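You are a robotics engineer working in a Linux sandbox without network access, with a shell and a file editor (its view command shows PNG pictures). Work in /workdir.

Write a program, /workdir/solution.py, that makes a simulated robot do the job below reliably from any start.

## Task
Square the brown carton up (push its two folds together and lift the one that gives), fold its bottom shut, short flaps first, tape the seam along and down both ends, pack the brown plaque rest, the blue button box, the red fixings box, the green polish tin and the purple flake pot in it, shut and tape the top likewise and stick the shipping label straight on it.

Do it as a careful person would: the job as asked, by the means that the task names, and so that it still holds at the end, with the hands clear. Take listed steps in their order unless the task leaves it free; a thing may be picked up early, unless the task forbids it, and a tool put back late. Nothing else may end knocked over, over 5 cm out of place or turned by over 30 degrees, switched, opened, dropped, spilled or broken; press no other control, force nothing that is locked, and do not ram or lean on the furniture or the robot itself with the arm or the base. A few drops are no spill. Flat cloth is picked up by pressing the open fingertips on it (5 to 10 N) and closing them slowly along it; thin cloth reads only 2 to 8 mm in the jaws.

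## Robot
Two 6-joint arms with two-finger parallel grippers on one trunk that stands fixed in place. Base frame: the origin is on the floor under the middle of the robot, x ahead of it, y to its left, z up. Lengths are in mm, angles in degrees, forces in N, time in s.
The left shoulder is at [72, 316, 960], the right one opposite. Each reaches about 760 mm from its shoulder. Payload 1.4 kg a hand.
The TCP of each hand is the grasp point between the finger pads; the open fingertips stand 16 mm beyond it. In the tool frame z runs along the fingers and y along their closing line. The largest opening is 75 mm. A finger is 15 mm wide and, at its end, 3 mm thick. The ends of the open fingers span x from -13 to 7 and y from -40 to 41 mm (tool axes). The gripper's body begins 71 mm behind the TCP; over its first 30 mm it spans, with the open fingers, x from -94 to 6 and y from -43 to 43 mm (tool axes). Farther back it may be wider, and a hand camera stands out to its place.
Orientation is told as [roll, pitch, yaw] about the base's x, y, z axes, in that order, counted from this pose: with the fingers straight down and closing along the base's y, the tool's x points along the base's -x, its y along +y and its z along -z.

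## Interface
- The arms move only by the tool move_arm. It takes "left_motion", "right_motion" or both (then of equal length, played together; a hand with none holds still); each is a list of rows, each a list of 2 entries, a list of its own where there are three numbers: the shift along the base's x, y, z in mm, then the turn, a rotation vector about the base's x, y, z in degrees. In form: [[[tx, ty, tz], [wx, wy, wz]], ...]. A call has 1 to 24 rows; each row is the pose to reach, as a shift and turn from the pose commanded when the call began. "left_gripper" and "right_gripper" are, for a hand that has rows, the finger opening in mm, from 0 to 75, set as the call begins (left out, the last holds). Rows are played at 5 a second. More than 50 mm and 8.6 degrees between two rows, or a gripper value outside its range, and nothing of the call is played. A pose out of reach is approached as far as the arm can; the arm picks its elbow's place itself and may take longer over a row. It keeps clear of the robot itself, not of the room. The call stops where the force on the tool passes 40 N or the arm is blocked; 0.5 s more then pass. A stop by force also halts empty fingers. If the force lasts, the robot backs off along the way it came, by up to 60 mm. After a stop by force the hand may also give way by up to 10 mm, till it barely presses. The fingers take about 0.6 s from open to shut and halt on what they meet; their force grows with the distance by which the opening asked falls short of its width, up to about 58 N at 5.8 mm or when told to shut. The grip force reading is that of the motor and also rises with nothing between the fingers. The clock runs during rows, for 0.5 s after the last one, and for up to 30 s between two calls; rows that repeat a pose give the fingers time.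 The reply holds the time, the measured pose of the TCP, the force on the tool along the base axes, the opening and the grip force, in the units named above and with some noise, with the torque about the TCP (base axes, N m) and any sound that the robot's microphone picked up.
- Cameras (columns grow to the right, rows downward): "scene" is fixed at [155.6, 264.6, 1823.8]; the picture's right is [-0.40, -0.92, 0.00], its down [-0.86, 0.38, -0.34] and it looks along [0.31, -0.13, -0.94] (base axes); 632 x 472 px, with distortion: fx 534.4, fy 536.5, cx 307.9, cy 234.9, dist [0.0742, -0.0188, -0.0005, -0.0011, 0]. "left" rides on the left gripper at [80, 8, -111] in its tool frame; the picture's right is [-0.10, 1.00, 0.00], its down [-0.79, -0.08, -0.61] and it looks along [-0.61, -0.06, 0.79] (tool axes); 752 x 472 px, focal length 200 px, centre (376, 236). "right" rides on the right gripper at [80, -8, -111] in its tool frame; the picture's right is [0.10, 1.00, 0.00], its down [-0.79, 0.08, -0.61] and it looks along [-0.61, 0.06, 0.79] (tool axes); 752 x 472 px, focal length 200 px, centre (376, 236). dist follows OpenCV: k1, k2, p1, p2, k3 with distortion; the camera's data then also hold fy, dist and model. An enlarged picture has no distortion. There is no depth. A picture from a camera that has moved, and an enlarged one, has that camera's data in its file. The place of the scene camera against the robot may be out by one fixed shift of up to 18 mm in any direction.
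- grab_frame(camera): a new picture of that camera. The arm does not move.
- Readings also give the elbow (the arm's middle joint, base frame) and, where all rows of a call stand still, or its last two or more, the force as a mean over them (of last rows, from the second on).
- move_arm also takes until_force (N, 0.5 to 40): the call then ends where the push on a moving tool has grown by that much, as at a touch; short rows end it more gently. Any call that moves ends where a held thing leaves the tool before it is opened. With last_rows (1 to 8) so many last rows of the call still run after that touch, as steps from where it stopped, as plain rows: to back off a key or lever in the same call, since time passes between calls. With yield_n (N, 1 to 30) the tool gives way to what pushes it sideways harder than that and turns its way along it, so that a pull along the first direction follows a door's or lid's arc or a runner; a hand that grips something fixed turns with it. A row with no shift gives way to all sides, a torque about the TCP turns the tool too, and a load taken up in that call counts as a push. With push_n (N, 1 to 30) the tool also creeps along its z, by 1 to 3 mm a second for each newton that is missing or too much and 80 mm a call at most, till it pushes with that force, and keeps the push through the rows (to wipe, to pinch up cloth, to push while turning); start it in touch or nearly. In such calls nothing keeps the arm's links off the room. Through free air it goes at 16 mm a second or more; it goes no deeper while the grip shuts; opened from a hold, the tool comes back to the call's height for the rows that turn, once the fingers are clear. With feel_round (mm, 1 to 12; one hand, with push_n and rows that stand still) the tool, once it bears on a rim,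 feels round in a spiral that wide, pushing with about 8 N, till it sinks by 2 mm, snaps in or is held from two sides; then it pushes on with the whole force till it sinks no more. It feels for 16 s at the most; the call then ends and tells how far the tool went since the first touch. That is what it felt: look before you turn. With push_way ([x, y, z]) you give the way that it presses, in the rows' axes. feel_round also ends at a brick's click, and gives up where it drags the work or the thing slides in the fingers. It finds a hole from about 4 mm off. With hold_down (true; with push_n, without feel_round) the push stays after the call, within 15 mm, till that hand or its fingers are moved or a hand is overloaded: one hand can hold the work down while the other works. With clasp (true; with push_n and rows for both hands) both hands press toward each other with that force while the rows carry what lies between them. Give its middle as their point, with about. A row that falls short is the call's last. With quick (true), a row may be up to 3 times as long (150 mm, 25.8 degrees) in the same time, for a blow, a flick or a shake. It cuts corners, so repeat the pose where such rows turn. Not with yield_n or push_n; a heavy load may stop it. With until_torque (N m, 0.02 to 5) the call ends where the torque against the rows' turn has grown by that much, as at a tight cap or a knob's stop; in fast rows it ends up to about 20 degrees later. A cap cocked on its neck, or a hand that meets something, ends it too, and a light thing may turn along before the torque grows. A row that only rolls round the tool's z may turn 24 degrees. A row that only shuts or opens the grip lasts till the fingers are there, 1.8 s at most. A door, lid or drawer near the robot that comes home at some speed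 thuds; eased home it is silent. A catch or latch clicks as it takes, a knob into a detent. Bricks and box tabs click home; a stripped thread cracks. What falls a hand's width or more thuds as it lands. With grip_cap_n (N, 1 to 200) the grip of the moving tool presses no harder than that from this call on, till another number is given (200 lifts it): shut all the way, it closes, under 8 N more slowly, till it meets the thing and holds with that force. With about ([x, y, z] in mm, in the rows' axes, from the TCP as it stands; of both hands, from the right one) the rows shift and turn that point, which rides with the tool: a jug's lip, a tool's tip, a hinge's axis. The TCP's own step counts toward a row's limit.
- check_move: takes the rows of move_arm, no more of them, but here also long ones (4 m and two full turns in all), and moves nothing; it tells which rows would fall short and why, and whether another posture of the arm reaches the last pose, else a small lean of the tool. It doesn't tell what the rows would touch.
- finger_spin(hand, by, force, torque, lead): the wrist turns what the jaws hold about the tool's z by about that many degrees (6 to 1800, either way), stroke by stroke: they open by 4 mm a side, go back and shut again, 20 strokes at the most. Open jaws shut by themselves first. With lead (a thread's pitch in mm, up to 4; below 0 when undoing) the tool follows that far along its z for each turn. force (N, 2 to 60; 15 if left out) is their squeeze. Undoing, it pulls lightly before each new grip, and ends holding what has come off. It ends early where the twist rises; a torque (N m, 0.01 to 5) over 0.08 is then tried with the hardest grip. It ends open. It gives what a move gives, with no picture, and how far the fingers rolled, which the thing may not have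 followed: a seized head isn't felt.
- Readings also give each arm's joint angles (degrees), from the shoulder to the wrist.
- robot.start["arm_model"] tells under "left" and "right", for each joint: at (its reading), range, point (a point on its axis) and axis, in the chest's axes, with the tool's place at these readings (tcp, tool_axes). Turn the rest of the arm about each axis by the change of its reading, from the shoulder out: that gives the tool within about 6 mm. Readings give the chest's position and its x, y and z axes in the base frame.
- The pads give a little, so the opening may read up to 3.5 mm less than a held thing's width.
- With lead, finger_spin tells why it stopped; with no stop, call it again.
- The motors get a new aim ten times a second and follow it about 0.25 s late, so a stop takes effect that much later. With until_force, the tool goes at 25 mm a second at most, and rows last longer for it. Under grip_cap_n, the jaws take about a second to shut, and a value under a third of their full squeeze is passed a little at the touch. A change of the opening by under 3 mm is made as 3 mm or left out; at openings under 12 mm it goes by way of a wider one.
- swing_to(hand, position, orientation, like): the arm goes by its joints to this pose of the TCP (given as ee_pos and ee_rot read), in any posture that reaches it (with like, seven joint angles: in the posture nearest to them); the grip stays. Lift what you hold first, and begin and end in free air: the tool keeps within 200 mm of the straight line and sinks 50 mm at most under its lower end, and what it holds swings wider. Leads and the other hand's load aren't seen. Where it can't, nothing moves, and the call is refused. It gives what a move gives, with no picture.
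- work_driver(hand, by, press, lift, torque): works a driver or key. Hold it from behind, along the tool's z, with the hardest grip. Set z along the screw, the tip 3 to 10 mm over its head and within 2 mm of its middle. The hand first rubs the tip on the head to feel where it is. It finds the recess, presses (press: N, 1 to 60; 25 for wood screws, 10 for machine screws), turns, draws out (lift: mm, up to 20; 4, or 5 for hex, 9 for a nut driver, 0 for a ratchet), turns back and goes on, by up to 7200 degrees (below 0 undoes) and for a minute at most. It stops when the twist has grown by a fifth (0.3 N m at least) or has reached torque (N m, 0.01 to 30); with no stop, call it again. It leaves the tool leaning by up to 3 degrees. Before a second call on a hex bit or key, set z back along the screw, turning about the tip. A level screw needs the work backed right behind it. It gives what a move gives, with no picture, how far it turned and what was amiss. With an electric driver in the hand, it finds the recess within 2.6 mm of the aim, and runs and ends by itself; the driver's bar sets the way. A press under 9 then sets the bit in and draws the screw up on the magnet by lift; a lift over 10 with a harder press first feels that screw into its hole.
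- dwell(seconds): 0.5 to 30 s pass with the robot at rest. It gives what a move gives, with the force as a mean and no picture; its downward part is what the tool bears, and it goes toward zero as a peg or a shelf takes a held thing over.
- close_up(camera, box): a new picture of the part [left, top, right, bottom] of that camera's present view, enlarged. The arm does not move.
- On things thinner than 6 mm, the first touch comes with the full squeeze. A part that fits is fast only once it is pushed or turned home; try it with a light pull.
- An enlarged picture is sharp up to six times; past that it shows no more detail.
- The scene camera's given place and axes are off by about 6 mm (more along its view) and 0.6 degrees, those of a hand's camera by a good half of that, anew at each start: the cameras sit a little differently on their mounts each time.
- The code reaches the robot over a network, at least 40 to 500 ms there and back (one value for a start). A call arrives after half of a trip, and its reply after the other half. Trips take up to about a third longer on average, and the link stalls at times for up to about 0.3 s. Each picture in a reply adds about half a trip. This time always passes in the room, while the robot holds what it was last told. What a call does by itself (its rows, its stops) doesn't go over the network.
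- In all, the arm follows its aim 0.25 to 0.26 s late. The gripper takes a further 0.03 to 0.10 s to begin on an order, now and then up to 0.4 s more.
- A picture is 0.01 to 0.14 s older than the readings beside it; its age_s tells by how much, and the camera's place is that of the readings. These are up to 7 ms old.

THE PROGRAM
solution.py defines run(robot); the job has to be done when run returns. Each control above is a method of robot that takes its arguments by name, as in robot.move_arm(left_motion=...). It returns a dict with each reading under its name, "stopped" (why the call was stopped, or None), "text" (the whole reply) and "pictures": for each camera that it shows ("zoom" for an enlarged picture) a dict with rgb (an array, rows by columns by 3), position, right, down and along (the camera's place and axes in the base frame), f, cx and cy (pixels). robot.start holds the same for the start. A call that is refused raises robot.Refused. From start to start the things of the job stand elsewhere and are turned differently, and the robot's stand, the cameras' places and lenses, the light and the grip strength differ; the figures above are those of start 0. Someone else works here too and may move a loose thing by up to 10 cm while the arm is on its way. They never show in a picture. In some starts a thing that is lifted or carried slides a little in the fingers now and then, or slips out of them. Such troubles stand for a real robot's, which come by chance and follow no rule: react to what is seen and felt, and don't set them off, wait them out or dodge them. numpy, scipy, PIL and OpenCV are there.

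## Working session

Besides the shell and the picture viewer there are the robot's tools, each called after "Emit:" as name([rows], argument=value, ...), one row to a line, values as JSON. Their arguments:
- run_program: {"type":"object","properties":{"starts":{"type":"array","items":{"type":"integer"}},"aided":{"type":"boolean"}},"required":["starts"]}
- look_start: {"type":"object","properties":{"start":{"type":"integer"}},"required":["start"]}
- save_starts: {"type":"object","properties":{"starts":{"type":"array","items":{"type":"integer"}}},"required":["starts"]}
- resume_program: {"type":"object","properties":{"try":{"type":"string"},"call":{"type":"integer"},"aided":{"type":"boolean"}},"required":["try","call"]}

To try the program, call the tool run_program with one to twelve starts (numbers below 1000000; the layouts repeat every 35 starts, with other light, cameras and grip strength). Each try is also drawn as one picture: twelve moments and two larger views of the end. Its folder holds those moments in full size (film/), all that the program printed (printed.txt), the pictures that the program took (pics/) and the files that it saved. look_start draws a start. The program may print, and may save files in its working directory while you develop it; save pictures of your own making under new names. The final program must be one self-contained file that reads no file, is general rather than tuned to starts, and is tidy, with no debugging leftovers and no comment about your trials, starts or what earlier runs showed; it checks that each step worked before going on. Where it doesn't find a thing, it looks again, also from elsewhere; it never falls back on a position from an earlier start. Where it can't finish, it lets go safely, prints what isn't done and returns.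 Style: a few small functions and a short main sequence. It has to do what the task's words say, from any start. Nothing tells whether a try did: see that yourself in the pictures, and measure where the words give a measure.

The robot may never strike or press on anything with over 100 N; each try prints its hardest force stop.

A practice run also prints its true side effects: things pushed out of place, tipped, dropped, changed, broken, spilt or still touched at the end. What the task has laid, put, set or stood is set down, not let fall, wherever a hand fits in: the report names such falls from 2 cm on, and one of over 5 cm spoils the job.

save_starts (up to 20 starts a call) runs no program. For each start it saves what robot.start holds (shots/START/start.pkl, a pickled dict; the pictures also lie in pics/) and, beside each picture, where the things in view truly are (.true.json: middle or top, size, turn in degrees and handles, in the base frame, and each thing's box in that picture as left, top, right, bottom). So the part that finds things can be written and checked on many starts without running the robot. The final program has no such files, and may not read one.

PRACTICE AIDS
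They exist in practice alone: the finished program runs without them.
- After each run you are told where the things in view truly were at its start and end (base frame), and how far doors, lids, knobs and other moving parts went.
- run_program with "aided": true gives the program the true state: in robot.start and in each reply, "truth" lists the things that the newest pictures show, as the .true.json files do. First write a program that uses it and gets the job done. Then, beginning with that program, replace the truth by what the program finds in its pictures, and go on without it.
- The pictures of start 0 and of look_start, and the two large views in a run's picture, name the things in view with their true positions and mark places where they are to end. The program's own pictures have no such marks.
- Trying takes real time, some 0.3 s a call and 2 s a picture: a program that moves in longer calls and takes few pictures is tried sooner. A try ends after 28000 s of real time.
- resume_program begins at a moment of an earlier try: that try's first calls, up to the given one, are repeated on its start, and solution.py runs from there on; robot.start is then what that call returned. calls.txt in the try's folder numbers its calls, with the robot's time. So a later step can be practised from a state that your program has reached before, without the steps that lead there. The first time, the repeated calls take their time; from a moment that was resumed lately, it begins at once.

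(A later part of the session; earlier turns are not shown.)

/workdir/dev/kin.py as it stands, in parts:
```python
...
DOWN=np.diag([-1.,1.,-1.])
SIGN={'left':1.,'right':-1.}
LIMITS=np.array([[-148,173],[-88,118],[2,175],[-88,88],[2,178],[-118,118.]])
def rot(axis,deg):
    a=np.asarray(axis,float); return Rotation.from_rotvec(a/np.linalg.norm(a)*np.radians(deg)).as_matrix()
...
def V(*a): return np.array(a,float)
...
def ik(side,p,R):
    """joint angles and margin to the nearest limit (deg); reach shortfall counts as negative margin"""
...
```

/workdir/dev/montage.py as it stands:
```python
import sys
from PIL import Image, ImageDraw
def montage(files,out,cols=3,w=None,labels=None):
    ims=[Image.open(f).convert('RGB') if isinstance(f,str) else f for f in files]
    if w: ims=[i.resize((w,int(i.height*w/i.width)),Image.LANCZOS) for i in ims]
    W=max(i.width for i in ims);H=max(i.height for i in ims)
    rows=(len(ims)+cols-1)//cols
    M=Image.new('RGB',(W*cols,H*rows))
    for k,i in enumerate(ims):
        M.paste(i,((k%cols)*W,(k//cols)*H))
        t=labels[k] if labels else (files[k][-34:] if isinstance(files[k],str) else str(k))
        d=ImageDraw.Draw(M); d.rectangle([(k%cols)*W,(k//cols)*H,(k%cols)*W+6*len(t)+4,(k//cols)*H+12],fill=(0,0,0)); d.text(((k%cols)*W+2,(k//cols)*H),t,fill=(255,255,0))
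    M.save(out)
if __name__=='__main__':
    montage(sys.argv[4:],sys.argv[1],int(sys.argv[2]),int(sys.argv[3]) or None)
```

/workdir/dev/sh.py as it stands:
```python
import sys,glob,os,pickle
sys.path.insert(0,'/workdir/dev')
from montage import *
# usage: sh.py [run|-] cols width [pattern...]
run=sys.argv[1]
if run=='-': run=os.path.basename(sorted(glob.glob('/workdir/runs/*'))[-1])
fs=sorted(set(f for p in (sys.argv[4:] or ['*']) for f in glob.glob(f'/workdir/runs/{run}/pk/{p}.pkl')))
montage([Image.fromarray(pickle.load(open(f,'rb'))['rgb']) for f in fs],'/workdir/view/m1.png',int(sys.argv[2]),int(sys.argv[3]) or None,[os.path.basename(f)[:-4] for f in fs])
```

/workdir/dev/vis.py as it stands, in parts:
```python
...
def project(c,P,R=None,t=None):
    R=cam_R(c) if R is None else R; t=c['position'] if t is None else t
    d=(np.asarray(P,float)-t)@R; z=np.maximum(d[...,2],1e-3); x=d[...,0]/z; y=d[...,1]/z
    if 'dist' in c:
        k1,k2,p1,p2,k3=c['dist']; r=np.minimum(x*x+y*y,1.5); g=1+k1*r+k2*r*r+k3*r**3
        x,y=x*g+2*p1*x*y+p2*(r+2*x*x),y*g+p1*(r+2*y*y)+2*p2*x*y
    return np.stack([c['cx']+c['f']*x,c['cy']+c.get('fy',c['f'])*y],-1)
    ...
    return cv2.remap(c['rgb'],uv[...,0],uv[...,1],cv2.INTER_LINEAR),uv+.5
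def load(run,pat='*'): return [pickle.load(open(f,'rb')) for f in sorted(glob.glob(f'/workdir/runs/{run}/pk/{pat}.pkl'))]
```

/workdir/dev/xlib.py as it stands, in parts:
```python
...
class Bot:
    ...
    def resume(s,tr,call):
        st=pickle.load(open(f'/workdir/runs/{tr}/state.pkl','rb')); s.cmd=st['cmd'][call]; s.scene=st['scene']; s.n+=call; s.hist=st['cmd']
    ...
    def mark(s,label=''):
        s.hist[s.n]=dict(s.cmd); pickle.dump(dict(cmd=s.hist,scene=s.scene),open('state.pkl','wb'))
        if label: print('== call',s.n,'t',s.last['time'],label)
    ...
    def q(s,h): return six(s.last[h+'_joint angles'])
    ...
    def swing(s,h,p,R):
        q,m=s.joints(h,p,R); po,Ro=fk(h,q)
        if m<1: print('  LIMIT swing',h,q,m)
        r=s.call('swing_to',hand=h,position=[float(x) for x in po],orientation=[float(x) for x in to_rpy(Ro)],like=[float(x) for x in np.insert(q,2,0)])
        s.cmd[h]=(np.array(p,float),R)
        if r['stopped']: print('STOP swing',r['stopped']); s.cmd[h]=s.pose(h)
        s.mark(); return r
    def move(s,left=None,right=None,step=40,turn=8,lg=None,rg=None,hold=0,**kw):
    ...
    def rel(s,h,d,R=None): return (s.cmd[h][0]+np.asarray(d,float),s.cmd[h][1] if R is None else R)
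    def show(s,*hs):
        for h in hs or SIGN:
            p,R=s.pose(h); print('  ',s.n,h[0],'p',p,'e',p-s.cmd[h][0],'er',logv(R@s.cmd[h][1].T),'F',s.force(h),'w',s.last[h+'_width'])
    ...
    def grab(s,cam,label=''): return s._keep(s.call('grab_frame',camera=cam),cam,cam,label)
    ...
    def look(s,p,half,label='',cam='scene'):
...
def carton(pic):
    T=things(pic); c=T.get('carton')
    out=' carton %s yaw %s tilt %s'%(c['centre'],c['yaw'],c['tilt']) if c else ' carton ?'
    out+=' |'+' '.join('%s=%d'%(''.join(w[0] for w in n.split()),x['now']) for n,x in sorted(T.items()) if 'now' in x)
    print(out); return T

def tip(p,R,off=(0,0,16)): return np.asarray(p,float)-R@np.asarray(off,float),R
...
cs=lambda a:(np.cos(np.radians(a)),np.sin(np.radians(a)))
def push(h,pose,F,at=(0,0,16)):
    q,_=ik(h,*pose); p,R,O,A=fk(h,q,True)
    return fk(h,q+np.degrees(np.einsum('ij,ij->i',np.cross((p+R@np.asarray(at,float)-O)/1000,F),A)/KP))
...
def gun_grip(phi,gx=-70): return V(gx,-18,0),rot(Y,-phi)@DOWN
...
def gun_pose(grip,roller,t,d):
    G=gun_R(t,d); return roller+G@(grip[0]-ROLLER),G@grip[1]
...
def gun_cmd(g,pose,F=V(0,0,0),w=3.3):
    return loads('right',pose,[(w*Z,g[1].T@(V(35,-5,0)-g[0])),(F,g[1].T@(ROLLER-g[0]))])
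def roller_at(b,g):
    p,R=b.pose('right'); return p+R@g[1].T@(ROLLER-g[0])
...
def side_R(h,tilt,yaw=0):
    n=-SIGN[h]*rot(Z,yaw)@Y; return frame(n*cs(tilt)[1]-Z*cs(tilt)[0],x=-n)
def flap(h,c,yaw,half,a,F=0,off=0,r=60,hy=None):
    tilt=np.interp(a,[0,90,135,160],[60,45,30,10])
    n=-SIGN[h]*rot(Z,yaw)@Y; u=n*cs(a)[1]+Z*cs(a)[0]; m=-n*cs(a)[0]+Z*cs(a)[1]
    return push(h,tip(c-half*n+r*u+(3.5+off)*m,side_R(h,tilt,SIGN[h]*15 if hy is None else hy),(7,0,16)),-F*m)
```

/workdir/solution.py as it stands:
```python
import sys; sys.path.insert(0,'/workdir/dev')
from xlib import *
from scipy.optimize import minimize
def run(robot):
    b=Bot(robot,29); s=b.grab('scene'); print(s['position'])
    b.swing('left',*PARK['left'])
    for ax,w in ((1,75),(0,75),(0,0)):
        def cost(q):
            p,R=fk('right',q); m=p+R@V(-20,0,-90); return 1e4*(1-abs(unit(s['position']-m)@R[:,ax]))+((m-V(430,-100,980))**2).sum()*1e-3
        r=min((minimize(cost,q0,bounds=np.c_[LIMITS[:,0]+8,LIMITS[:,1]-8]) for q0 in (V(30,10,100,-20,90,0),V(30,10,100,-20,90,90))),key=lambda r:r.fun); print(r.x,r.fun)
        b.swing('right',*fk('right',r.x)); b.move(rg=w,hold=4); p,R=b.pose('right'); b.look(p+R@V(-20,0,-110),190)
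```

Emit:
run_program(starts=[29])

```text
start 29: the program ran to its end; ended at 12 s after 11 calls; force stops 0; side effects: none; picture: runs/031_start29/film.png
truly, at the start (base frame, mm): brown carton middle [428.0, 80.0, 742.0], turned -85.0 degrees; brown plaque rest middle [417.0, 469.0, 767.0], turned 58.0 degrees; brown carton inside top [383.0, 76.0, 828.0], turned -85.0 degrees; blue button box middle [598.0, 305.0, 769.0], turned 58.0 degrees; red fixings box middle [570.0, 422.0, 770.0], turned 58.0 degrees; green polish tin middle [460.0, 396.0, 766.0], turned 58.0 degrees; purple flake pot middle [512.0, 334.0, 774.0], turned 58.0 degrees; shipping label middle [463.0, -480.0, 830.0], turned -92.0 degrees; label feeder middle [489.0, -481.0, 792.0], turned -92.0 degrees; packing board middle [510.0, -410.0, 747.0], turned -92.0 degrees; red tape gun middle [511.0, -325.0, 784.0], turned -2.0 degrees; brown carton right bottom flap middle [357.0, -133.0, 745.0], turned to -0.0 degrees (shut 90.0, open 0.0); brown carton back bottom flap middle [350.0, -98.0, 752.0], turned to 0.0 degrees (shut 90.0, open 0.0); brown carton right wall middle [447.0, -125.0, 745.0], turned to 2.0 degrees (shut 90.0, open 0.0); brown carton back wall middle [444.0, -89.0, 752.0], turned to 178.0 degrees (shut 90.0, open 0.0); order board middle [522.0, 392.0, 747.0], turned 58.0 degrees
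truly, at the end (base frame, mm): brown carton middle [428.0, 80.0, 742.0], turned -85.0 degrees; brown plaque rest middle [417.0, 469.0, 767.0], turned 58.0 degrees; brown carton inside top [383.0, 76.0, 828.0], turned -85.0 degrees; blue button box middle [598.0, 305.0, 769.0], turned 58.0 degrees; red fixings box middle [570.0, 422.0, 770.0], turned 58.0 degrees; green polish tin middle [460.0, 396.0, 766.0], turned 58.0 degrees; purple flake pot middle [512.0, 334.0, 774.0], turned 58.0 degrees; shipping label middle [463.0, -480.0, 830.0], turned -92.0 degrees; brown carton back wall middle [444.0, -89.0, 752.0], turned to 178.0 degrees (shut 90.0, open 0.0); brown carton back bottom flap middle [350.0, -98.0, 752.0], turned to 0.0 degrees (shut 90.0, open 0.0); brown carton front bottom flap middle [334.0, 71.0, 742.0], turned to 0.0 degrees (shut 90.0, open 0.0); brown carton left wall middle [424.0, 115.0, 749.0], turned to 2.0 degrees (shut 90.0, open 0.0); brown carton left bottom flap middle [335.0, 106.0, 749.0], turned to 0.0 degrees (shut 90.0, open 0.0); brown carton back top flap middle [537.0, -81.0, 752.0], turned to 0.0 degrees (shut 90.0, open 0.0); brown carton front top flap middle [521.0, 88.0, 742.0], turned to 0.0 degrees (shut 90.0, open 0.0); brown carton left top flap middle [514.0, 123.0, 749.0], turned to 0.0 degrees (shut 90.0, open 0.0)
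truly, parts that move: brown carton right bottom flap turns from 90 (shut) to 0 (open) degrees: -0 at the start, -0 to -0 on the way, -0 at the end; brown carton back bottom flap turns from 90 (shut) to 0 (open) degrees: 0 at the start, 0 to 0 on the way, 0 at the end; brown carton right wall turns from 90 (shut) to 0 (open) degrees: 2 at the start, 2 to 2 on the way, 2 at the end; brown carton back wall turns from 90 (shut) to 0 (open) degrees: 178 at the start, 178 to 178 on the way, 178 at the end; brown carton back top flap turns from 90 (shut) to 0 (open) degrees: 0 at the start, 0 to 0 on the way, 0 at the end; brown carton left wall turns from 90 (shut) to 0 (open) degrees: 2 at the start, 2 to 2 on the way, 2 at the end; brown carton front bottom flap turns from 90 (shut) to 0 (open) degrees: 0 at the start, 0 to 0 on the way, 0 at the end; brown carton front top flap turns from 90 (shut) to 0 (open) degrees: 0 at the start, 0 to 0 on the way, 0 at the end
```

```bash
cd /workdir; ./L; cat > dev/t6.py <<'EOF'
from vis import *
import os
run=sorted(os.listdir('/workdir/runs'))[-1]; out=[]
for k,pic in enumerate(load('031_start29')):
    p,R=pic['true']['right']; a=np.arange(-130,130,.4); z=np.arange(-270,30,.4)
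    A,Zs=np.meshgrid(a,z); L=np.stack([A,0*A,Zs],-1) if k==0 else np.stack([0*A-20,A,Zs],-1)
    uv=project(pic,p+L@R.T).astype(np.float32)-.5; im=cv2.remap(pic['rgb'],uv[...,0],uv[...,1],cv2.INTER_CUBIC); im=(255*(im/255)**.7).astype(np.uint8); g=im.copy()
    for v in range(-120,121,20): x=int((v+130)/.4); cv2.line(g,(x,0),(x,999),(255,0,0) if v==0 else (0,255,255),1); cv2.putText(im,str(v),(x-12,12),0,.4,(0,0,255))
    for v in range(-260,21,20): x=int((v+270)/.4); cv2.line(g,(0,x),(999,x),(255,0,0) if v==0 else (0,255,255),1); cv2.putText(im,str(v),(0,x),0,.4,(0,0,255))
    out.append((im*.75+g*.25).astype(np.uint8))
cv2.imwrite('/workdir/view/m1.png',np.hstack(out)[...,::-1])
EOF
cd dev; python t6.py
```

```text
/workdir/runs/031_start29
[ 180.7   35.6 1883.7]
[ 18.   29.4 122.1 -53.4  32.7  66.3] 8.580693365325e-08
[ 17.5  33.  106.5   7.7  13.3 110. ] 5.4219318838549786e-08
[ 17.5  33.  106.5   7.7  13.3 110. ] 5.4219318838549786e-08
09:25:30
```

View /workdir/view/m1.png

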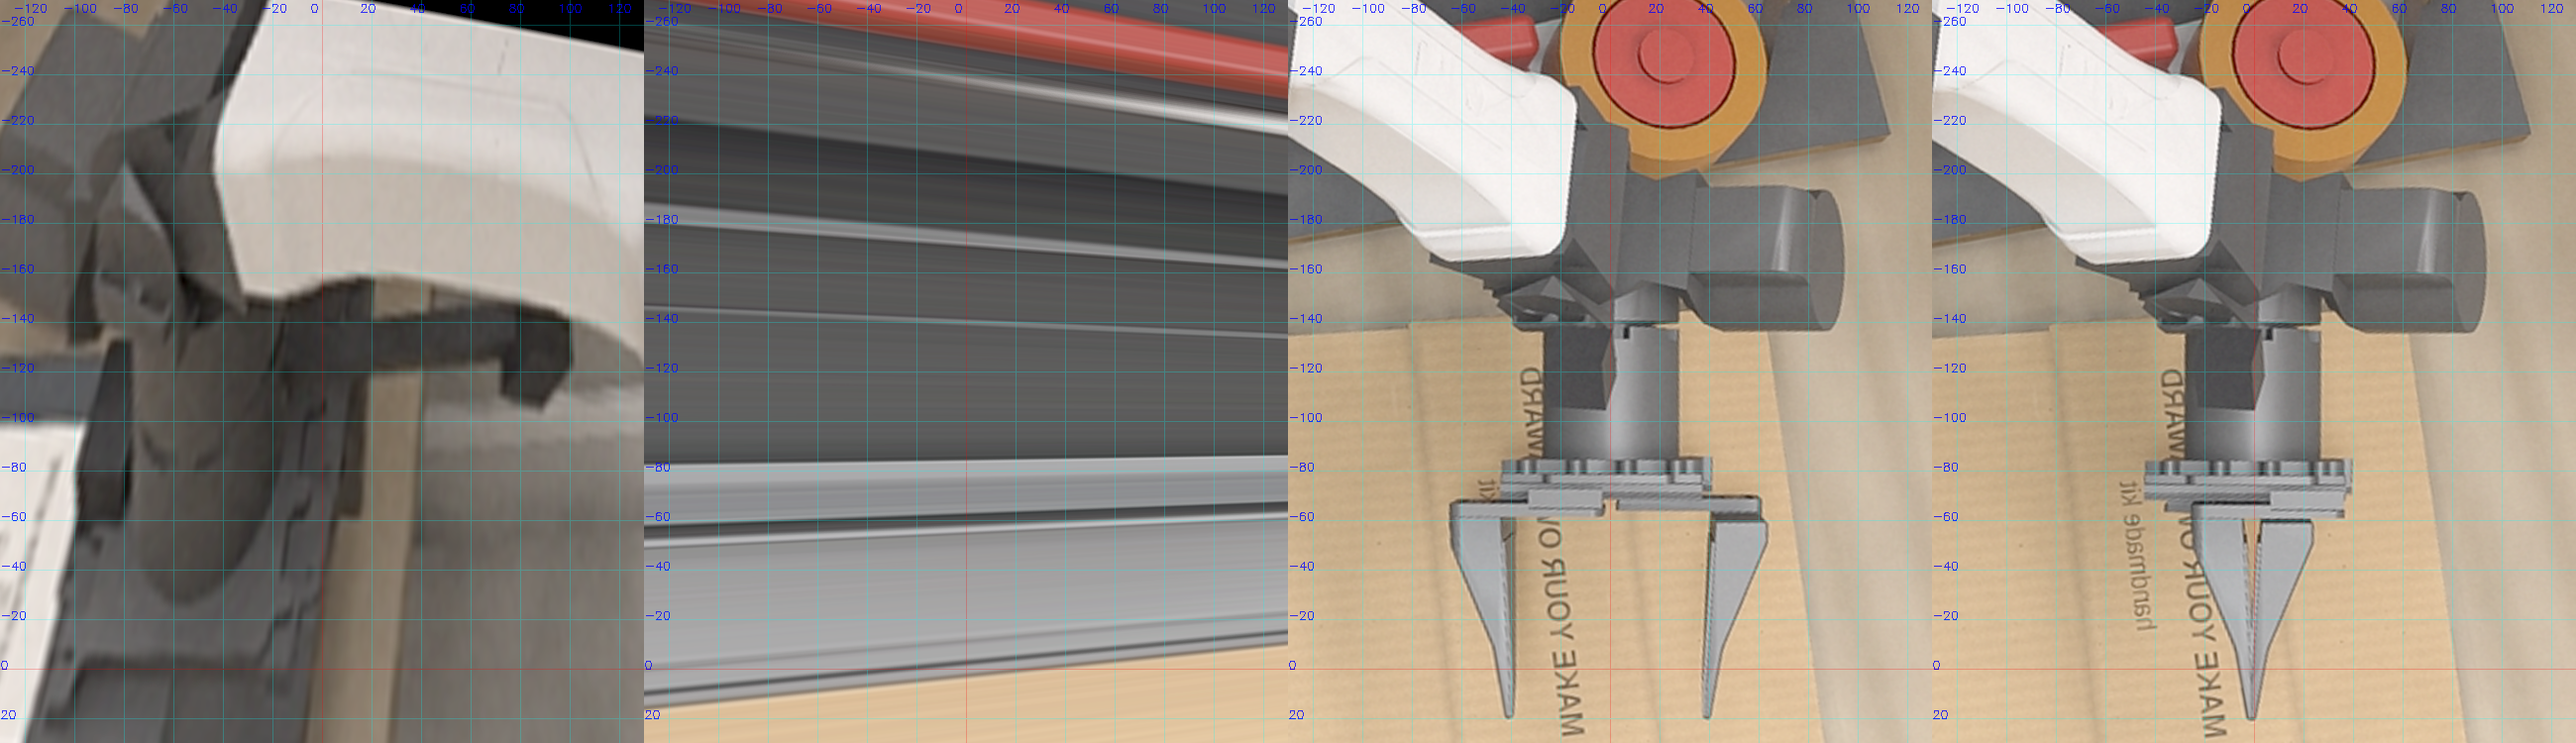

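```bash
cd /workdir/dev; sed -i "s/load('031_start29')/load('031_start29')[1:2]/" t6.py; python t6.py
```

```text
(no output)
```

View /workdir/view/m1.png

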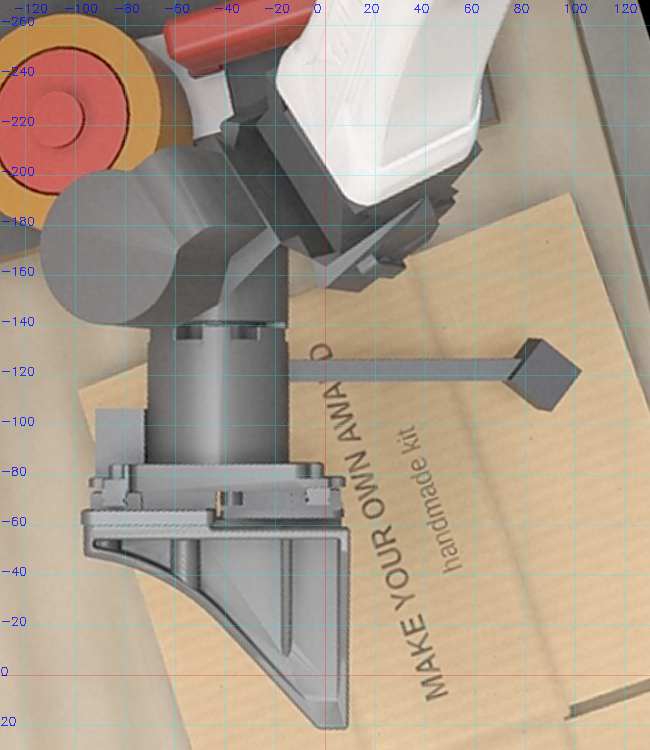

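```bash
cd /workdir
cat >> dev/xlib.py <<'EOF'
def centre(T):
    for a,b in (('left wall','right wall'),('carton','back wall')):
        if a in T and b in T: return (np.array(T[a]['centre'])+T[b]['centre'])/2
EOF
python - <<'EOF'
s=open('/workdir/solution.py').read()
s=s.replace("side_R(h,55,","side_R(h,68,").replace("side_R(h,50,","side_R(h,68,").replace("433,-3,860","433,-3,880").replace("(np.array(T['carton']['centre'])+T['back wall']['centre'])/2","centre(T)").replace("[(0,170,120),(125,170,0)]","[(0,90,120),(0,170,120),(115,170,0)]").replace("(-3,32)","(-3,25)")
open('/workdir/solution.py','w').write(s)
EOF
```

```text
(no output)
```

Emit:
resume_program(try="029_start29", call=68, aided=true)

```text
start 29: the program ran to its end; ended at 155 s after 11 calls; force stops 0; side effects: carton right bottom is still touched; carton back bottom is still touched; picture: runs/032_start29/film.png
truly, at the start (base frame, mm): brown carton middle [428.0, 80.0, 742.0], turned -85.0 degrees; brown plaque rest middle [417.0, 469.0, 767.0], turned 58.0 degrees; brown carton inside top [383.0, 76.0, 828.0], turned -85.0 degrees; blue button box middle [598.0, 305.0, 769.0], turned 58.0 degrees; red fixings box middle [570.0, 422.0, 770.0], turned 58.0 degrees; green polish tin middle [460.0, 396.0, 766.0], turned 58.0 degrees; purple flake pot middle [512.0, 334.0, 774.0], turned 58.0 degrees; shipping label middle [463.0, -480.0, 830.0], turned -92.0 degrees; label feeder middle [489.0, -481.0, 792.0], turned -92.0 degrees; packing board middle [510.0, -410.0, 747.0], turned -92.0 degrees; red tape gun middle [511.0, -325.0, 784.0], turned -2.0 degrees; brown carton right bottom flap middle [357.0, -133.0, 745.0], turned to -0.0 degrees (shut 90.0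, open 0.0); brown carton back bottom flap middle [350.0, -98.0, 752.0], turned to 0.0 degrees (shut 90.0, open 0.0); brown carton right wall middle [447.0, -125.0, 745.0], turned to 2.0 degrees (shut 90.0, open 0.0); brown carton back wall middle [444.0, -89.0, 752.0], turned to 178.0 degrees (shut 90.0, open 0.0); order board middle [522.0, 392.0, 747.0], turned 58.0 degrees
truly, at the end (base frame, mm): brown carton middle [346.0, -28.0, 876.0], turned -89.0 degrees; brown plaque rest middle [417.0, 469.0, 767.0], turned 58.0 degrees; brown carton inside top [433.0, -26.0, 921.0], turned -89.0 degrees; blue button box middle [598.0, 305.0, 769.0], turned 58.0 degrees; red fixings box middle [570.0, 422.0, 770.0], turned 58.0 degrees; green polish tin middle [460.0, 396.0, 766.0], turned 58.0 degrees; purple flake pot middle [512.0, 334.0, 774.0], turned 58.0 degrees; shipping label middle [463.0, -480.0, 830.0], turned -92.0 degrees; brown carton front bottom flap middle [346.0, -28.0, 970.0], turned to 0.1 degrees (shut 90.0, open 0.0); brown carton left bottom flap middle [432.0, 56.0, 928.0], turned to 83.3 degrees (shut 90.0, open 0.0); brown carton back bottom flap middle [520.0, -17.0, 970.0], turned to -1.4 degrees (shut 90.0, open 0.0); brown carton right bottom flap middle [433.0, -106.0, 904.0], turned to 115.7 degrees (shut 90.0, open 0.0); brown carton back wall middle [519.0, -17.0, 876.0], turned to 87.9 degrees (shut 90.0, open 0.0); brown carton left wall middle [430.0, 99.0, 876.0], turned to 92.1 degrees (shut 90.0, open 0.0); brown carton right wall middle [436.0, -144.0, 876.0], turned to 92.1 degrees (shut 90.0, open 0.0); brown carton front top flap middle [347.0, -28.0, 783.0], turned to 1.1 degrees (shut 90.0, open 0.0)
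truly, parts that move: brown carton right bottom flap turns from 90 (shut) to 0 (open) degrees: -0 at the start, -0 to 122.1 on the way, 115.7 at the end; brown carton back bottom flap turns from 90 (shut) to 0 (open) degrees: 0 at the start, -3 to 0 on the way, -1.4 at the end; brown carton right wall turns from 90 (shut) to 0 (open) degrees: 2 at the start, 2 to 92.3 on the way, 92.1 at the end; brown carton back wall turns from 90 (shut) to 0 (open) degrees: 178 at the start, 87.7 to 178 on the way, 87.9 at the end; brown carton left bottom flap turns from 90 (shut) to 0 (open) degrees: 84 at the start, 83.3 to 84 on the way, 83.3 at the end; brown carton left wall turns from 90 (shut) to 0 (open) degrees: 92 at the start, 87.7 to 92.3 on the way, 92.1 at the end; brown carton front bottom flap turns from 90 (shut) to 0 (open) degrees: 0.1 at the start, 0.1 to 0.1 on the way, 0.1 at the end; brown carton left top flap turns from 90 (shut) to 0 (open) degrees: 0.3 at the start, 0.3 to 0.3 on the way, 0.3 at the end
```

```bash
cd /workdir; ./L; python dev/sh.py - 3 500
```

```text
/workdir/runs/032_start29
[ 180.7   35.6 1883.7]
[ 18.   29.4 122.1 -53.4  32.7  66.3] 8.580693365325e-08
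[ 17.5  33.  106.5   7.7  13.3 110. ] 5.4219318838549786e-08
  NOTE 7 ['the right forearm leant on something, up to 6 N']
[ 17.5  33.  106.5   7.7  13.3 110. ] 5.4219318838549786e-08
  NOTE 10 ['the right forearm leant on something, up to 5 N']
09:27:04
```

View /workdir/view/m1.png

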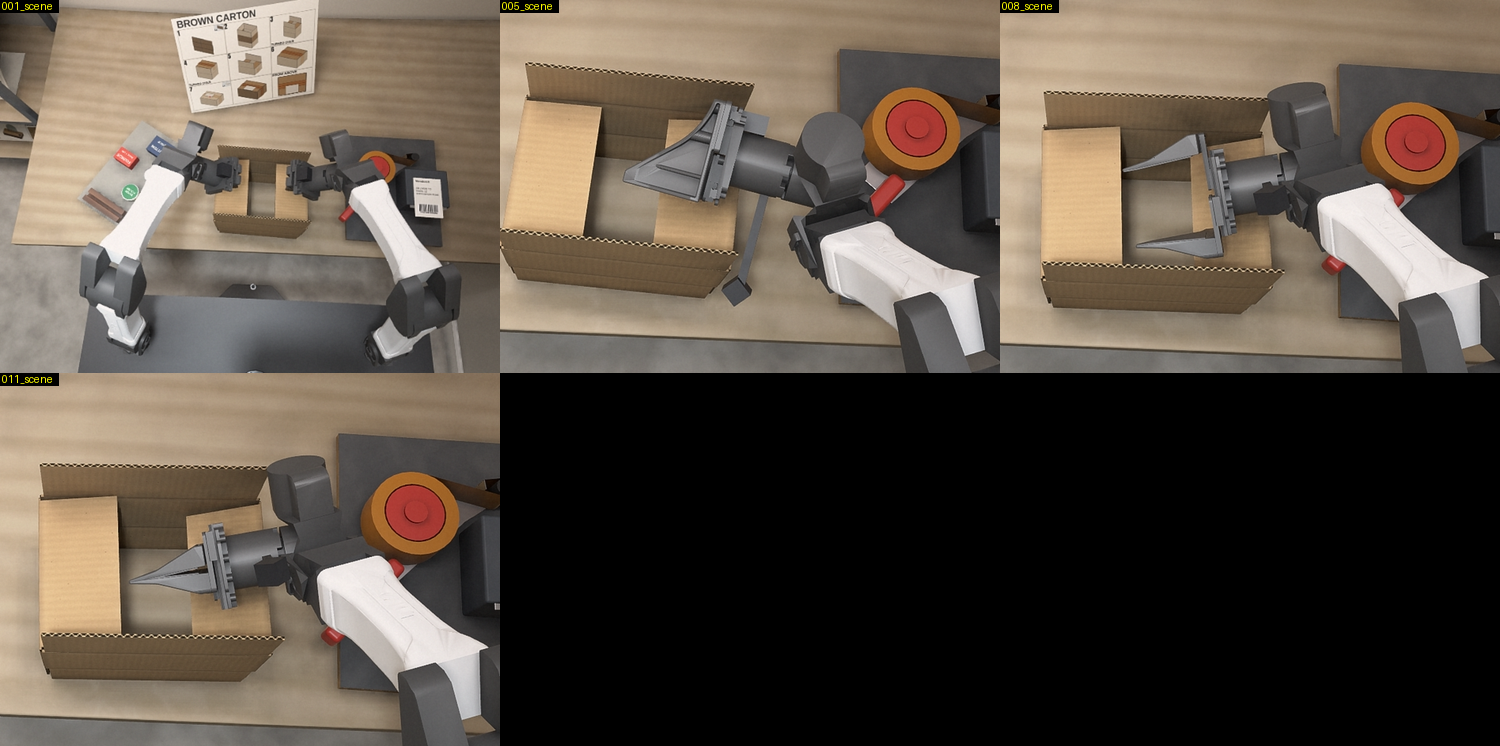

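```bash
cd /workdir; python - <<'EOF'
s=open('/workdir/runs/030_start29/solution.py').read()
s=s.replace("side_R(h,55,","side_R(h,68,").replace("side_R(h,50,","side_R(h,68,").replace("433,-3,860","433,-3,880").replace("(np.array(T['carton']['centre'])+T['back wall']['centre'])/2","centre(T)").replace("[(0,170,120),(125,170,0)]","[(0,90,120),(0,170,120),(115,170,0)]").replace("(-3,32)","(-3,25)")
open('/workdir/solution.py','w').write(s)
EOF
```

```text
(no output)
```

Emit:
resume_program(try="029_start29", call=68, aided=true)

```text
start 29: the program ran to its end; ended at 173 s after 13 calls; force stops 0; side effects: none; picture: runs/033_start29/film.png
truly, at the start (base frame, mm): brown carton middle [428.0, 80.0, 742.0], turned -85.0 degrees; brown plaque rest middle [417.0, 469.0, 767.0], turned 58.0 degrees; brown carton inside top [383.0, 76.0, 828.0], turned -85.0 degrees; blue button box middle [598.0, 305.0, 769.0], turned 58.0 degrees; red fixings box middle [570.0, 422.0, 770.0], turned 58.0 degrees; green polish tin middle [460.0, 396.0, 766.0], turned 58.0 degrees; purple flake pot middle [512.0, 334.0, 774.0], turned 58.0 degrees; shipping label middle [463.0, -480.0, 830.0], turned -92.0 degrees; label feeder middle [489.0, -481.0, 792.0], turned -92.0 degrees; packing board middle [510.0, -410.0, 747.0], turned -92.0 degrees; red tape gun middle [511.0, -325.0, 784.0], turned -2.0 degrees; brown carton right bottom flap middle [357.0, -133.0, 745.0], turned to -0.0 degrees (shut 90.0, open 0.0); brown carton back bottom flap middle [350.0, -98.0, 752.0], turned to 0.0 degrees (shut 90.0, open 0.0); brown carton right wall middle [447.0, -125.0, 745.0], turned to 2.0 degrees (shut 90.0, open 0.0); brown carton back wall middle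 [444.0, -89.0, 752.0], turned to 178.0 degrees (shut 90.0, open 0.0); order board middle [522.0, 392.0, 747.0], turned 58.0 degrees
truly, at the end (base frame, mm): brown carton middle [453.0, -87.0, 876.0], turned 8.0 degrees; brown plaque rest middle [417.0, 469.0, 767.0], turned 58.0 degrees; brown carton inside top [441.0, -1.0, 921.0], turned 8.0 degrees; blue button box middle [598.0, 305.0, 769.0], turned 58.0 degrees; red fixings box middle [570.0, 422.0, 770.0], turned 58.0 degrees; green polish tin middle [460.0, 396.0, 766.0], turned 58.0 degrees; purple flake pot middle [512.0, 334.0, 774.0], turned 58.0 degrees; shipping label middle [463.0, -480.0, 830.0], turned -92.0 degrees; brown carton back bottom flap middle [437.0, 51.0, 953.0], turned to 52.9 degrees (shut 90.0, open 0.0); brown carton front bottom flap middle [449.0, -53.0, 953.0], turned to 53.2 degrees (shut 90.0, open 0.0); brown carton left bottom flap middle [365.0, -13.0, 925.0], turned to 88.2 degrees (shut 90.0, open 0.0); brown carton back wall middle [432.0, 85.0, 876.0], turned to 91.0 degrees (shut 90.0, open 0.0); brown carton right bottom flap middle [521.0, 10.0, 925.0], turned to 88.2 degrees (shut 90.0, open 0.0); brown carton left wall middle [322.0, -18.0, 876.0], turned to 89.0 degrees (shut 90.0, open 0.0); brown carton right wall middle [563.0, 16.0, 876.0], turned to 89.0 degrees (shut 90.0, open 0.0); brown carton back top flap middle [432.0, 83.0, 783.0], turned to 2.1 degrees (shut 90.0, open 0.0)
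truly, parts that move: brown carton right bottom flap turns from 90 (shut) to 0 (open) degrees: -0 at the start, -0 to 90 on the way, 88.2 at the end; brown carton back bottom flap turns from 90 (shut) to 0 (open) degrees: 0 at the start, 0 to 89.7 on the way, 52.9 at the end; brown carton right wall turns from 90 (shut) to 0 (open) degrees: 2 at the start, 2 to 92 on the way, 89 at the end; brown carton back wall turns from 90 (shut) to 0 (open) degrees: 178 at the start, 88 to 178 on the way, 91 at the end; brown carton left bottom flap turns from 90 (shut) to 0 (open) degrees: 84 at the start, 84 to 90 on the way, 88.2 at the end; brown carton left wall turns from 90 (shut) to 0 (open) degrees: 92 at the start, 87.7 to 92 on the way, 89 at the end; brown carton front bottom flap turns from 90 (shut) to 0 (open) degrees: 0.1 at the start, 0.1 to 90.2 on the way, 53.2 at the end; brown carton left top flap turns from 90 (shut) to 0 (open) degrees: 0.3 at the start, 0.3 to 0.3 on the way, 0.3 at the end
```

```bash
cd /workdir; ./L; python dev/sh.py - 3 500
```

```text
/workdir/runs/033_start29
   69 l p [543.5 182.5 881.7] e [-2.   0.9 -4.2] er [0.7 0.2 0.5] F [-3.2 -0.4 -0.2] w 0.0
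   69 r p [ 309.6 -187.8  880.4] e [-5.9 -0.2 -5.6] er [-0.7  2.3 -0.7] F [ 1.4 -0.2 -1.3] w 0.0
   70 l p [543.4  94.4 881.2] e [-5.1 -1.2 -4.8] er [ 0.1  0.4 -0.7] F [ 3.2  0.  -1. ] w 0.0
   70 r p [ 305.3 -101.1  881.5] e [-7.1  0.5 -4.5] er [-0.   0.5  1.6] F [0.2 0.4 1.1] w 0.0
 carton [345.0, -1.0, 876.0] yaw -93.0 tilt 90 |bbf=0 bw=92 fbf=0 lbf=84 ltf=0 lw=87 rbf=82 rw=87
   72 l p [324.5 122.3 886.2] e [ 5.  -0.3  0.2] er [ 0.2 -0.3  1.4] F [ 2.3 -1.  -1.6] w 0.0
   72 r p [ 542.8 -129.   886.1] e [ 1.4 -0.5  0.1] er [-0.6 -0.2 -1.1] F [-3.7  0.8 -0.1] w 0.0
 carton [440.0, -88.0, 876.0] yaw 6.0 tilt 90 |bbf=0 btf=0 bw=92 fbf=1 lbf=84 lw=87 rbf=82 rw=87
[433.   -1.5 930.5] 96.0
   74 l p [ 420.   100.8 1008.8] e [-0.1 -5.7  4.2] er [-0.5 -1.5 -0.7] F [-3.   0.7 -0.7] w 0.0
   74 r p [ 437.8 -107.9 1002.7] e [-2.8  1.6 -1.8] er [ 0.3 -0.5  0.7] F [3.1 0.  0.8] w 0.0
   75 l p [427.6  59.8 993.9] e [ 5.  10.8  8.4] er [ 1.2 -2.   2.1] F [-7.6 22.7 19.7] w 0.0
   75 r p [445.9 -71.8 991.2] e [ 15.6 -20.2   6.4] er [-3.9 -4.6 -3.8] F [ -5.9 -23.1  17.1] w 0.0
 carton [457.0, -90.0, 876.0] yaw 8.0 tilt 90 |bbf=26 bw=90 fbf=25 ftf=1 lbf=84 lw=90 rbf=83 rw=90
   77 l p [432.4  28.5 944.7] e [12.1 -8.6 12.4] er [-2.8 -3.8 -0.5] F [1.2 5.1 6.8] w 0.0
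   77 r p [439.  -32.4 942.9] e [13.4  7.6 10.7] er [ 2.  -4.5  0.5] F [-0.7 -6.3  4. ] w 0.0
 carton [454.0, -86.0, 876.0] yaw 8.0 tilt 90 |bbf=88 btf=3 bw=90 fbf=88 lbf=89 lw=89 rbf=89 rw=89
== call 79 t 171.4 long held
   80 l p [432.   53.5 995.7] e [ 6.2 -1.7 -4. ] er [ 0.7 -1.   1.5] F [-0.8  1.3 -1.4] w 0.0
   80 r p [438.9 -54.8 997. ] e [ 2.8  3.5 -2.7] er [-0.5 -0.8 -1.3] F [-0.9  1.  -1.9] w 0.0
 carton [453.0, -87.0, 876.0] yaw 8.0 tilt 90 |bbf=52 btf=2 bw=91 fbf=53 lbf=88 lw=89 rbf=88 rw=89
== call 81 t 172.5 long
09:28:28
```

View /workdir/view/m1.png

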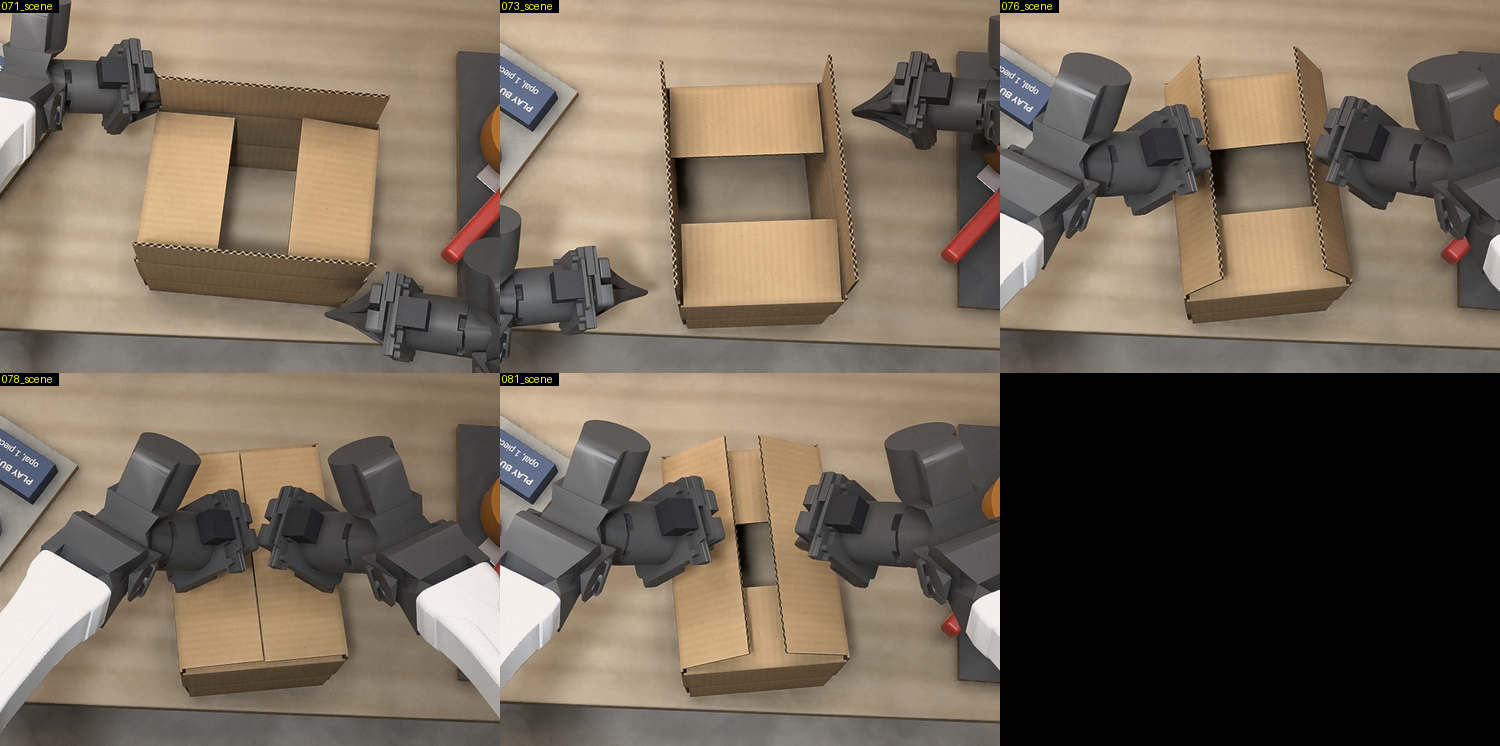

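```bash
cd /workdir
cd dev; cat > t5.py <<'EOF'
from xlib import *
import itertools
def marg(q): return min((q-LIMITS[:,0]).min(),(LIMITS[:,1]-q).min(),q[2]-38)
for top in (934,855):
 for cx,cy in ((400,-60),(430,-60),(455,-110),(480,-110)):
  res=[]
  for phi,a in itertools.product((5,10,15,20,25,30,40),range(85,130,5)):
    t=V(-cs(a)[1],cs(a)[0],0); c=V(cx,cy,top); Q=[]
    for s,z,d in ((-136,-40,-10),(-136,0,-25),(-100,12,-45),(0,12,-45),(136,12,-50),(136,-55,-50),(136,-55,-30)):
        Q.append(ik('right',*gun_pose(gun_grip(phi,-52),c+s*t+z*Z,t,d))[0])
    m=[marg(q) for q in Q]; res.append((min(m),phi,a,np.array(m),Q[0],Q[-1]))
  res.sort(key=lambda r:-r[0])
  for r in res[:2]: print(top,cx,cy,*r[1:])
EOF
python t5.py
```

```text
934 400 -60 25 95 [ 6.1 17.5 18.  14.6  3.9  3.9  3.4] [  9.7  47.7  44.1  68.6  26.2 100.6] [ 21.4 -45.2 151.7  22.1  35.9 114.6]
934 400 -60 20 95 [11.5 16.1 17.  13.6  4.1  3.4  1.8] [  9.5  46.7  49.5  62.3  21.2 102.2] [ 19.8 -43.2 154.7  14.7  30.2 116.2]
934 430 -60 10 95 [ 3.5  9.8 12.2  9.3  3.6  1.4 -3.4] [  8.9  55.4  41.5  53.7  11.3 109.8] [ 15.6 -26.8 156.5 -10.3  17.8 121.4]
934 430 -60 25 90 [ 2.3 11.2 12.9  8.8 -0.6 -0.6 -5. ] [  8.1  50.2  40.3  63.8  27.5 107.5] [ 25.7 -39.9 151.7  10.3  43.5 123. ]
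934 455 -110 20 85 [ 1.  12.8 14.5 10.9  2.8  2.8 -1.6] [  0.9  52.7  39.   63.4  21.8 105.9] [ 13.  -36.9 153.4   6.6  32.8 119.6]
934 455 -110 5 90 [ 3.8  4.4  5.4  6.3  3.5  1.4 -4.6] [  2.2  56.7  42.7  48.6   5.8 112.1] [  5.8 -21.2 157.5 -18.7   9.4 122.6]
934 480 -110 10 85 [ 0.2  3.3  8.1  4.7  0.3  0.3 -9.4] [  0.8  57.8  38.2  46.8  12.4 117.7] [ 10.1 -21.7 155.5 -20.1  21.9 127.4]
934 480 -110 5 85 [-16.4  -9.4   0.   -3.   -4.5  -4.5 -18.5] [  1.   52.4  55.2  18.3   8.4 134.4] [ 10.1 -15.5 158.7 -39.2  18.1 136.5]
855 400 -60 40 95 [18.4 18.1 18.  14.  -3.8 -3.8  1.8] [11.4 45.  57.1 60.6 41.5 99.6] [ 30.  -48.2 161.2  19.1  56.1 116.2]
855 400 -60 40 100 [ 5.9 24.  23.8 22.   7.5 -5.2 16.6] [12.5 52.2 43.9 71.  40.5 93.8] [ 19.3 -42.8 158.   26.5  45.3 101.4]
855 430 -60 40 95 [-3.4 19.2 19.2 16.   3.9 -4.3  6.6] [10.8 57.4 34.6 71.5 41.3 98.6] [ 24.4 -37.4 157.7  14.7  52.  111.4]
855 430 -60 40 90 [13.5 13.6 14.   9.2 -6.  -6.  -4.9] [  9.8  48.4  51.5  59.3  42.6 104.3] [ 33.9 -39.7 159.8   8.6  62.8 122.9]
855 455 -110 40 85 [ 8.6 16.2 16.4 12.3 -2.2 -4.6  0.1] [  2.8  51.   46.6  63.7  42.  101.6] [ 22.2 -40.  159.3  11.9  57.7 117.9]
855 455 -110 10 90 [ 8.5  9.1 10.1 10.9  1.4 -7.1  7.4] [  2.   61.1  47.5  50.6  10.5 100.9] [  5.5  -6.2 164.3 -28.3  13.6 110.6]
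855 480 -110 5 90 [-0.7  4.3  5.2  6.   4.3 -3.1 -2.6] [  2.1  68.7  37.3  42.8   5.8 111.2] [  5.2   7.7 160.7 -48.9   8.8 120.6]
855 480 -110 15 85 [ 8.1  9.6 12.4  9.   2.  -6.6 -3.5] [  0.8  59.6  48.1  43.2  17.  109.9] [ 10.5  -7.6 164.3 -36.4  26.4 121.5]
```

```bash
cd /workdir; cat > solution.py <<'EOF'
import sys; sys.path.insert(0,'/workdir/dev')
from xlib import *
def run(robot):
    b=Bot(robot,29); b.resume('033_start29',79)
    see=lambda l='': carton(b.look(V(430,-30,930),170,l))
    def go(f,L,**k): b.move(**{h:[f(h,*x) for x in L] for h in SIGN},**k); b.show()
    go(lambda h,*x: flap(h,V(443,-1,930),8,85,*x),[(70,0),(45,0,20),(0,0,40)])
    b.move(lg=75,rg=75)
    def cl(h,c,F,gap=0):
        n=-SIGN[h]*rot(Z,6)@Y; return push(h,tip(c-(88.5+gap)*n,side_R(h,68,6),(7,0,16)),F*n,(7,0,16))
    go(cl,[(V(443,-1,880),0,25),(V(443,-1,880),5),(V(405,-50,882),5),(V(405,-50,880),0,30)],step=20); T=see()
    c=centre(T); c[2]=934; yaw=T['carton']['yaw']; Rc=rot(Z,yaw); t=-Rc@X; print(c,yaw)
    lf=lambda h,*x: flap(h,c-4*Z,yaw,85,*x)
    go(lf,[(0,0,40),(45,0,20),(68,2),(90,4)],lg=0,rg=0)
    RL=Rc@rot(X,-62)@DOWN
    b.move(left=[lf('left',65),lf('left',45,0,25)]); b.swing('left',*tip(c+Rc@V(-30,70,80),RL))
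    b.move(right=flap('right',c-4*Z+70*Rc@X,yaw,85,90,4,0,50))
    b.move(left=[tip(c+Rc@V(-30,20,50),RL),tip(c+Rc@V(-30,-15,20),RL),push('left',tip(c+Rc@V(-30,-15,3),RL),-8*Z)],step=20); b.show(); see()
    b.move(right=[b.rel('right',V(0,-60,40)),b.rel('right',V(-30,-160,40))]); see()
    G=V(522,-334,786); RG=rot(Z,-42); g=gun_grip(20,-55); P=(G+RG@g[0],RG@g[1])
    b.swing('right',P[0]+Z*150,P[1]); b.move(right=P,rg=50,step=25,hold=2); b.move(rg=0,hold=5); b.show()
    b.move(right=gun_cmd(g,(P[0]+Z*180,P[1]))); b.grab('scene'); b.mark('gun')
    W=lambda s,z,d,F=V(0,0,0): gun_cmd(g,gun_pose(g,c+s*t+z*Z,t,d),F)
    b.swing('right',*gun_cmd(g,gun_pose(g,V(560,-230,950),rot(Z,-15)@t,-45)))
    b.move(right=W(-160,20,-40)); b.move(right=W(-148,-35,-12),step=15,turn=5,hold=2); b.show('right'); print(Rc.T@(roller_at(b,g)-c)); see(); b.mark('at wall')
    for F in (3,6):
        b.move(right=W(-136,-35,-12,F*t),step=10,hold=3); b.show(); print(Rc.T@(roller_at(b,g)-c)); see()
    b.move(right=[W(-136,-10,-20,5*t),W(-132,8,-30,4*t-4*Z),W(-120,12,-40,-6*Z),W(-50,12,-45,-6*Z)],step=10,turn=4,hold=2); b.show(); print(Rc.T@(roller_at(b,g)-c)); see(); b.mark('top')
EOF
```

```text
(no output)
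```

Emit:
resume_program(try="033_start29", call=79, aided=true)

```text
start 29: the program ran to its end; ended at 214 s after 27 calls; force stops 0; side effects: pk gun is still touched; carton front bottom is still touched; carton back bottom is still touched; picture: runs/034_start29/film.png
truly, at the start (base frame, mm): brown carton middle [428.0, 80.0, 742.0], turned -85.0 degrees; brown plaque rest middle [417.0, 469.0, 767.0], turned 58.0 degrees; brown carton inside top [383.0, 76.0, 828.0], turned -85.0 degrees; blue button box middle [598.0, 305.0, 769.0], turned 58.0 degrees; red fixings box middle [570.0, 422.0, 770.0], turned 58.0 degrees; green polish tin middle [460.0, 396.0, 766.0], turned 58.0 degrees; purple flake pot middle [512.0, 334.0, 774.0], turned 58.0 degrees; shipping label middle [463.0, -480.0, 830.0], turned -92.0 degrees; label feeder middle [489.0, -481.0, 792.0], turned -92.0 degrees; packing board middle [510.0, -410.0, 747.0], turned -92.0 degrees; red tape gun middle [511.0, -325.0, 784.0], turned -2.0 degrees; brown carton right bottom flap middle [357.0, -133.0, 745.0], turned to -0.0 degrees (shut 90.0, open 0.0); brown carton back bottom flap middle [350.0, -98.0, 752.0], turned to 0.0 degrees (shut 90.0, open 0.0); brown carton right wall middle [447.0, -125.0, 745.0], turned to 2.0 degrees (shut 90.0, open 0.0); brown carton back wall middle [444.0, -89.0, 752.0], turned to 178.0 degrees (shut 90.0, open 0.0); order board middle [522.0, 392.0, 747.0], turned 58.0 degrees
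truly, at the end (base frame, mm): brown carton middle [449.0, -144.0, 876.0], turned 5.0 degrees; brown plaque rest middle [417.0, 469.0, 767.0], turned 58.0 degrees; brown carton inside top [442.0, -58.0, 921.0], turned 5.0 degrees; blue button box middle [598.0, 305.0, 769.0], turned 58.0 degrees; red fixings box middle [570.0, 422.0, 770.0], turned 58.0 degrees; green polish tin middle [460.0, 396.0, 766.0], turned 58.0 degrees; purple flake pot middle [512.0, 334.0, 774.0], turned 58.0 degrees; shipping label middle [463.0, -480.0, 830.0], turned -92.0 degrees; brown carton left bottom flap middle [361.0, -63.0, 923.0], turned to 90.0 degrees (shut 90.0, open 0.0); brown carton back bottom flap middle [433.0, -15.0, 927.0], turned to 90.3 degrees (shut 90.0, open 0.0); brown carton left wall middle [318.0, -68.0, 876.0], turned to 91.8 degrees (shut 90.0, open 0.0); red tape gun middle [404.0, -47.0, 1072.0], turned 4.0 degrees; brown carton front bottom flap middle [446.0, -101.0, 927.0], turned to 90.1 degrees (shut 90.0, open 0.0); brown carton back wall middle [429.0, 28.0, 876.0], turned to 88.2 degrees (shut 90.0, open 0.0); brown carton right bottom flap middle [518.0, -53.0, 923.0], turned to 90.0 degrees (shut 90.0, open 0.0); brown carton left top flap middle [318.0, -68.0, 786.0], turned to 0.3 degrees (shut 90.0, open 0.0)
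truly, parts that move: brown carton right bottom flap turns from 90 (shut) to 0 (open) degrees: -0 at the start, -0 to 90 on the way, 90 at the end; brown carton back bottom flap turns from 90 (shut) to 0 (open) degrees: 0 at the start, 0 to 90.3 on the way, 90.3 at the end; brown carton right wall turns from 90 (shut) to 0 (open) degrees: 2 at the start, 2 to 92.1 on the way, 92.1 at the end; brown carton back wall turns from 90 (shut) to 0 (open) degrees: 178 at the start, 87.9 to 178 on the way, 88.2 at the end; brown carton left bottom flap turns from 90 (shut) to 0 (open) degrees: 84 at the start, 84 to 90.1 on the way, 90 at the end; brown carton left wall turns from 90 (shut) to 0 (open) degrees: 92 at the start, 87.7 to 92.1 on the way, 91.8 at the end; brown carton front bottom flap turns from 90 (shut) to 0 (open) degrees: 0.1 at the start, 0.1 to 90.3 on the way, 90.1 at the end; brown carton front top flap turns from 90 (shut) to 0 (open) degrees: 1 at the start, -0.4 to 1.2 on the way, -0.3 at the end
```

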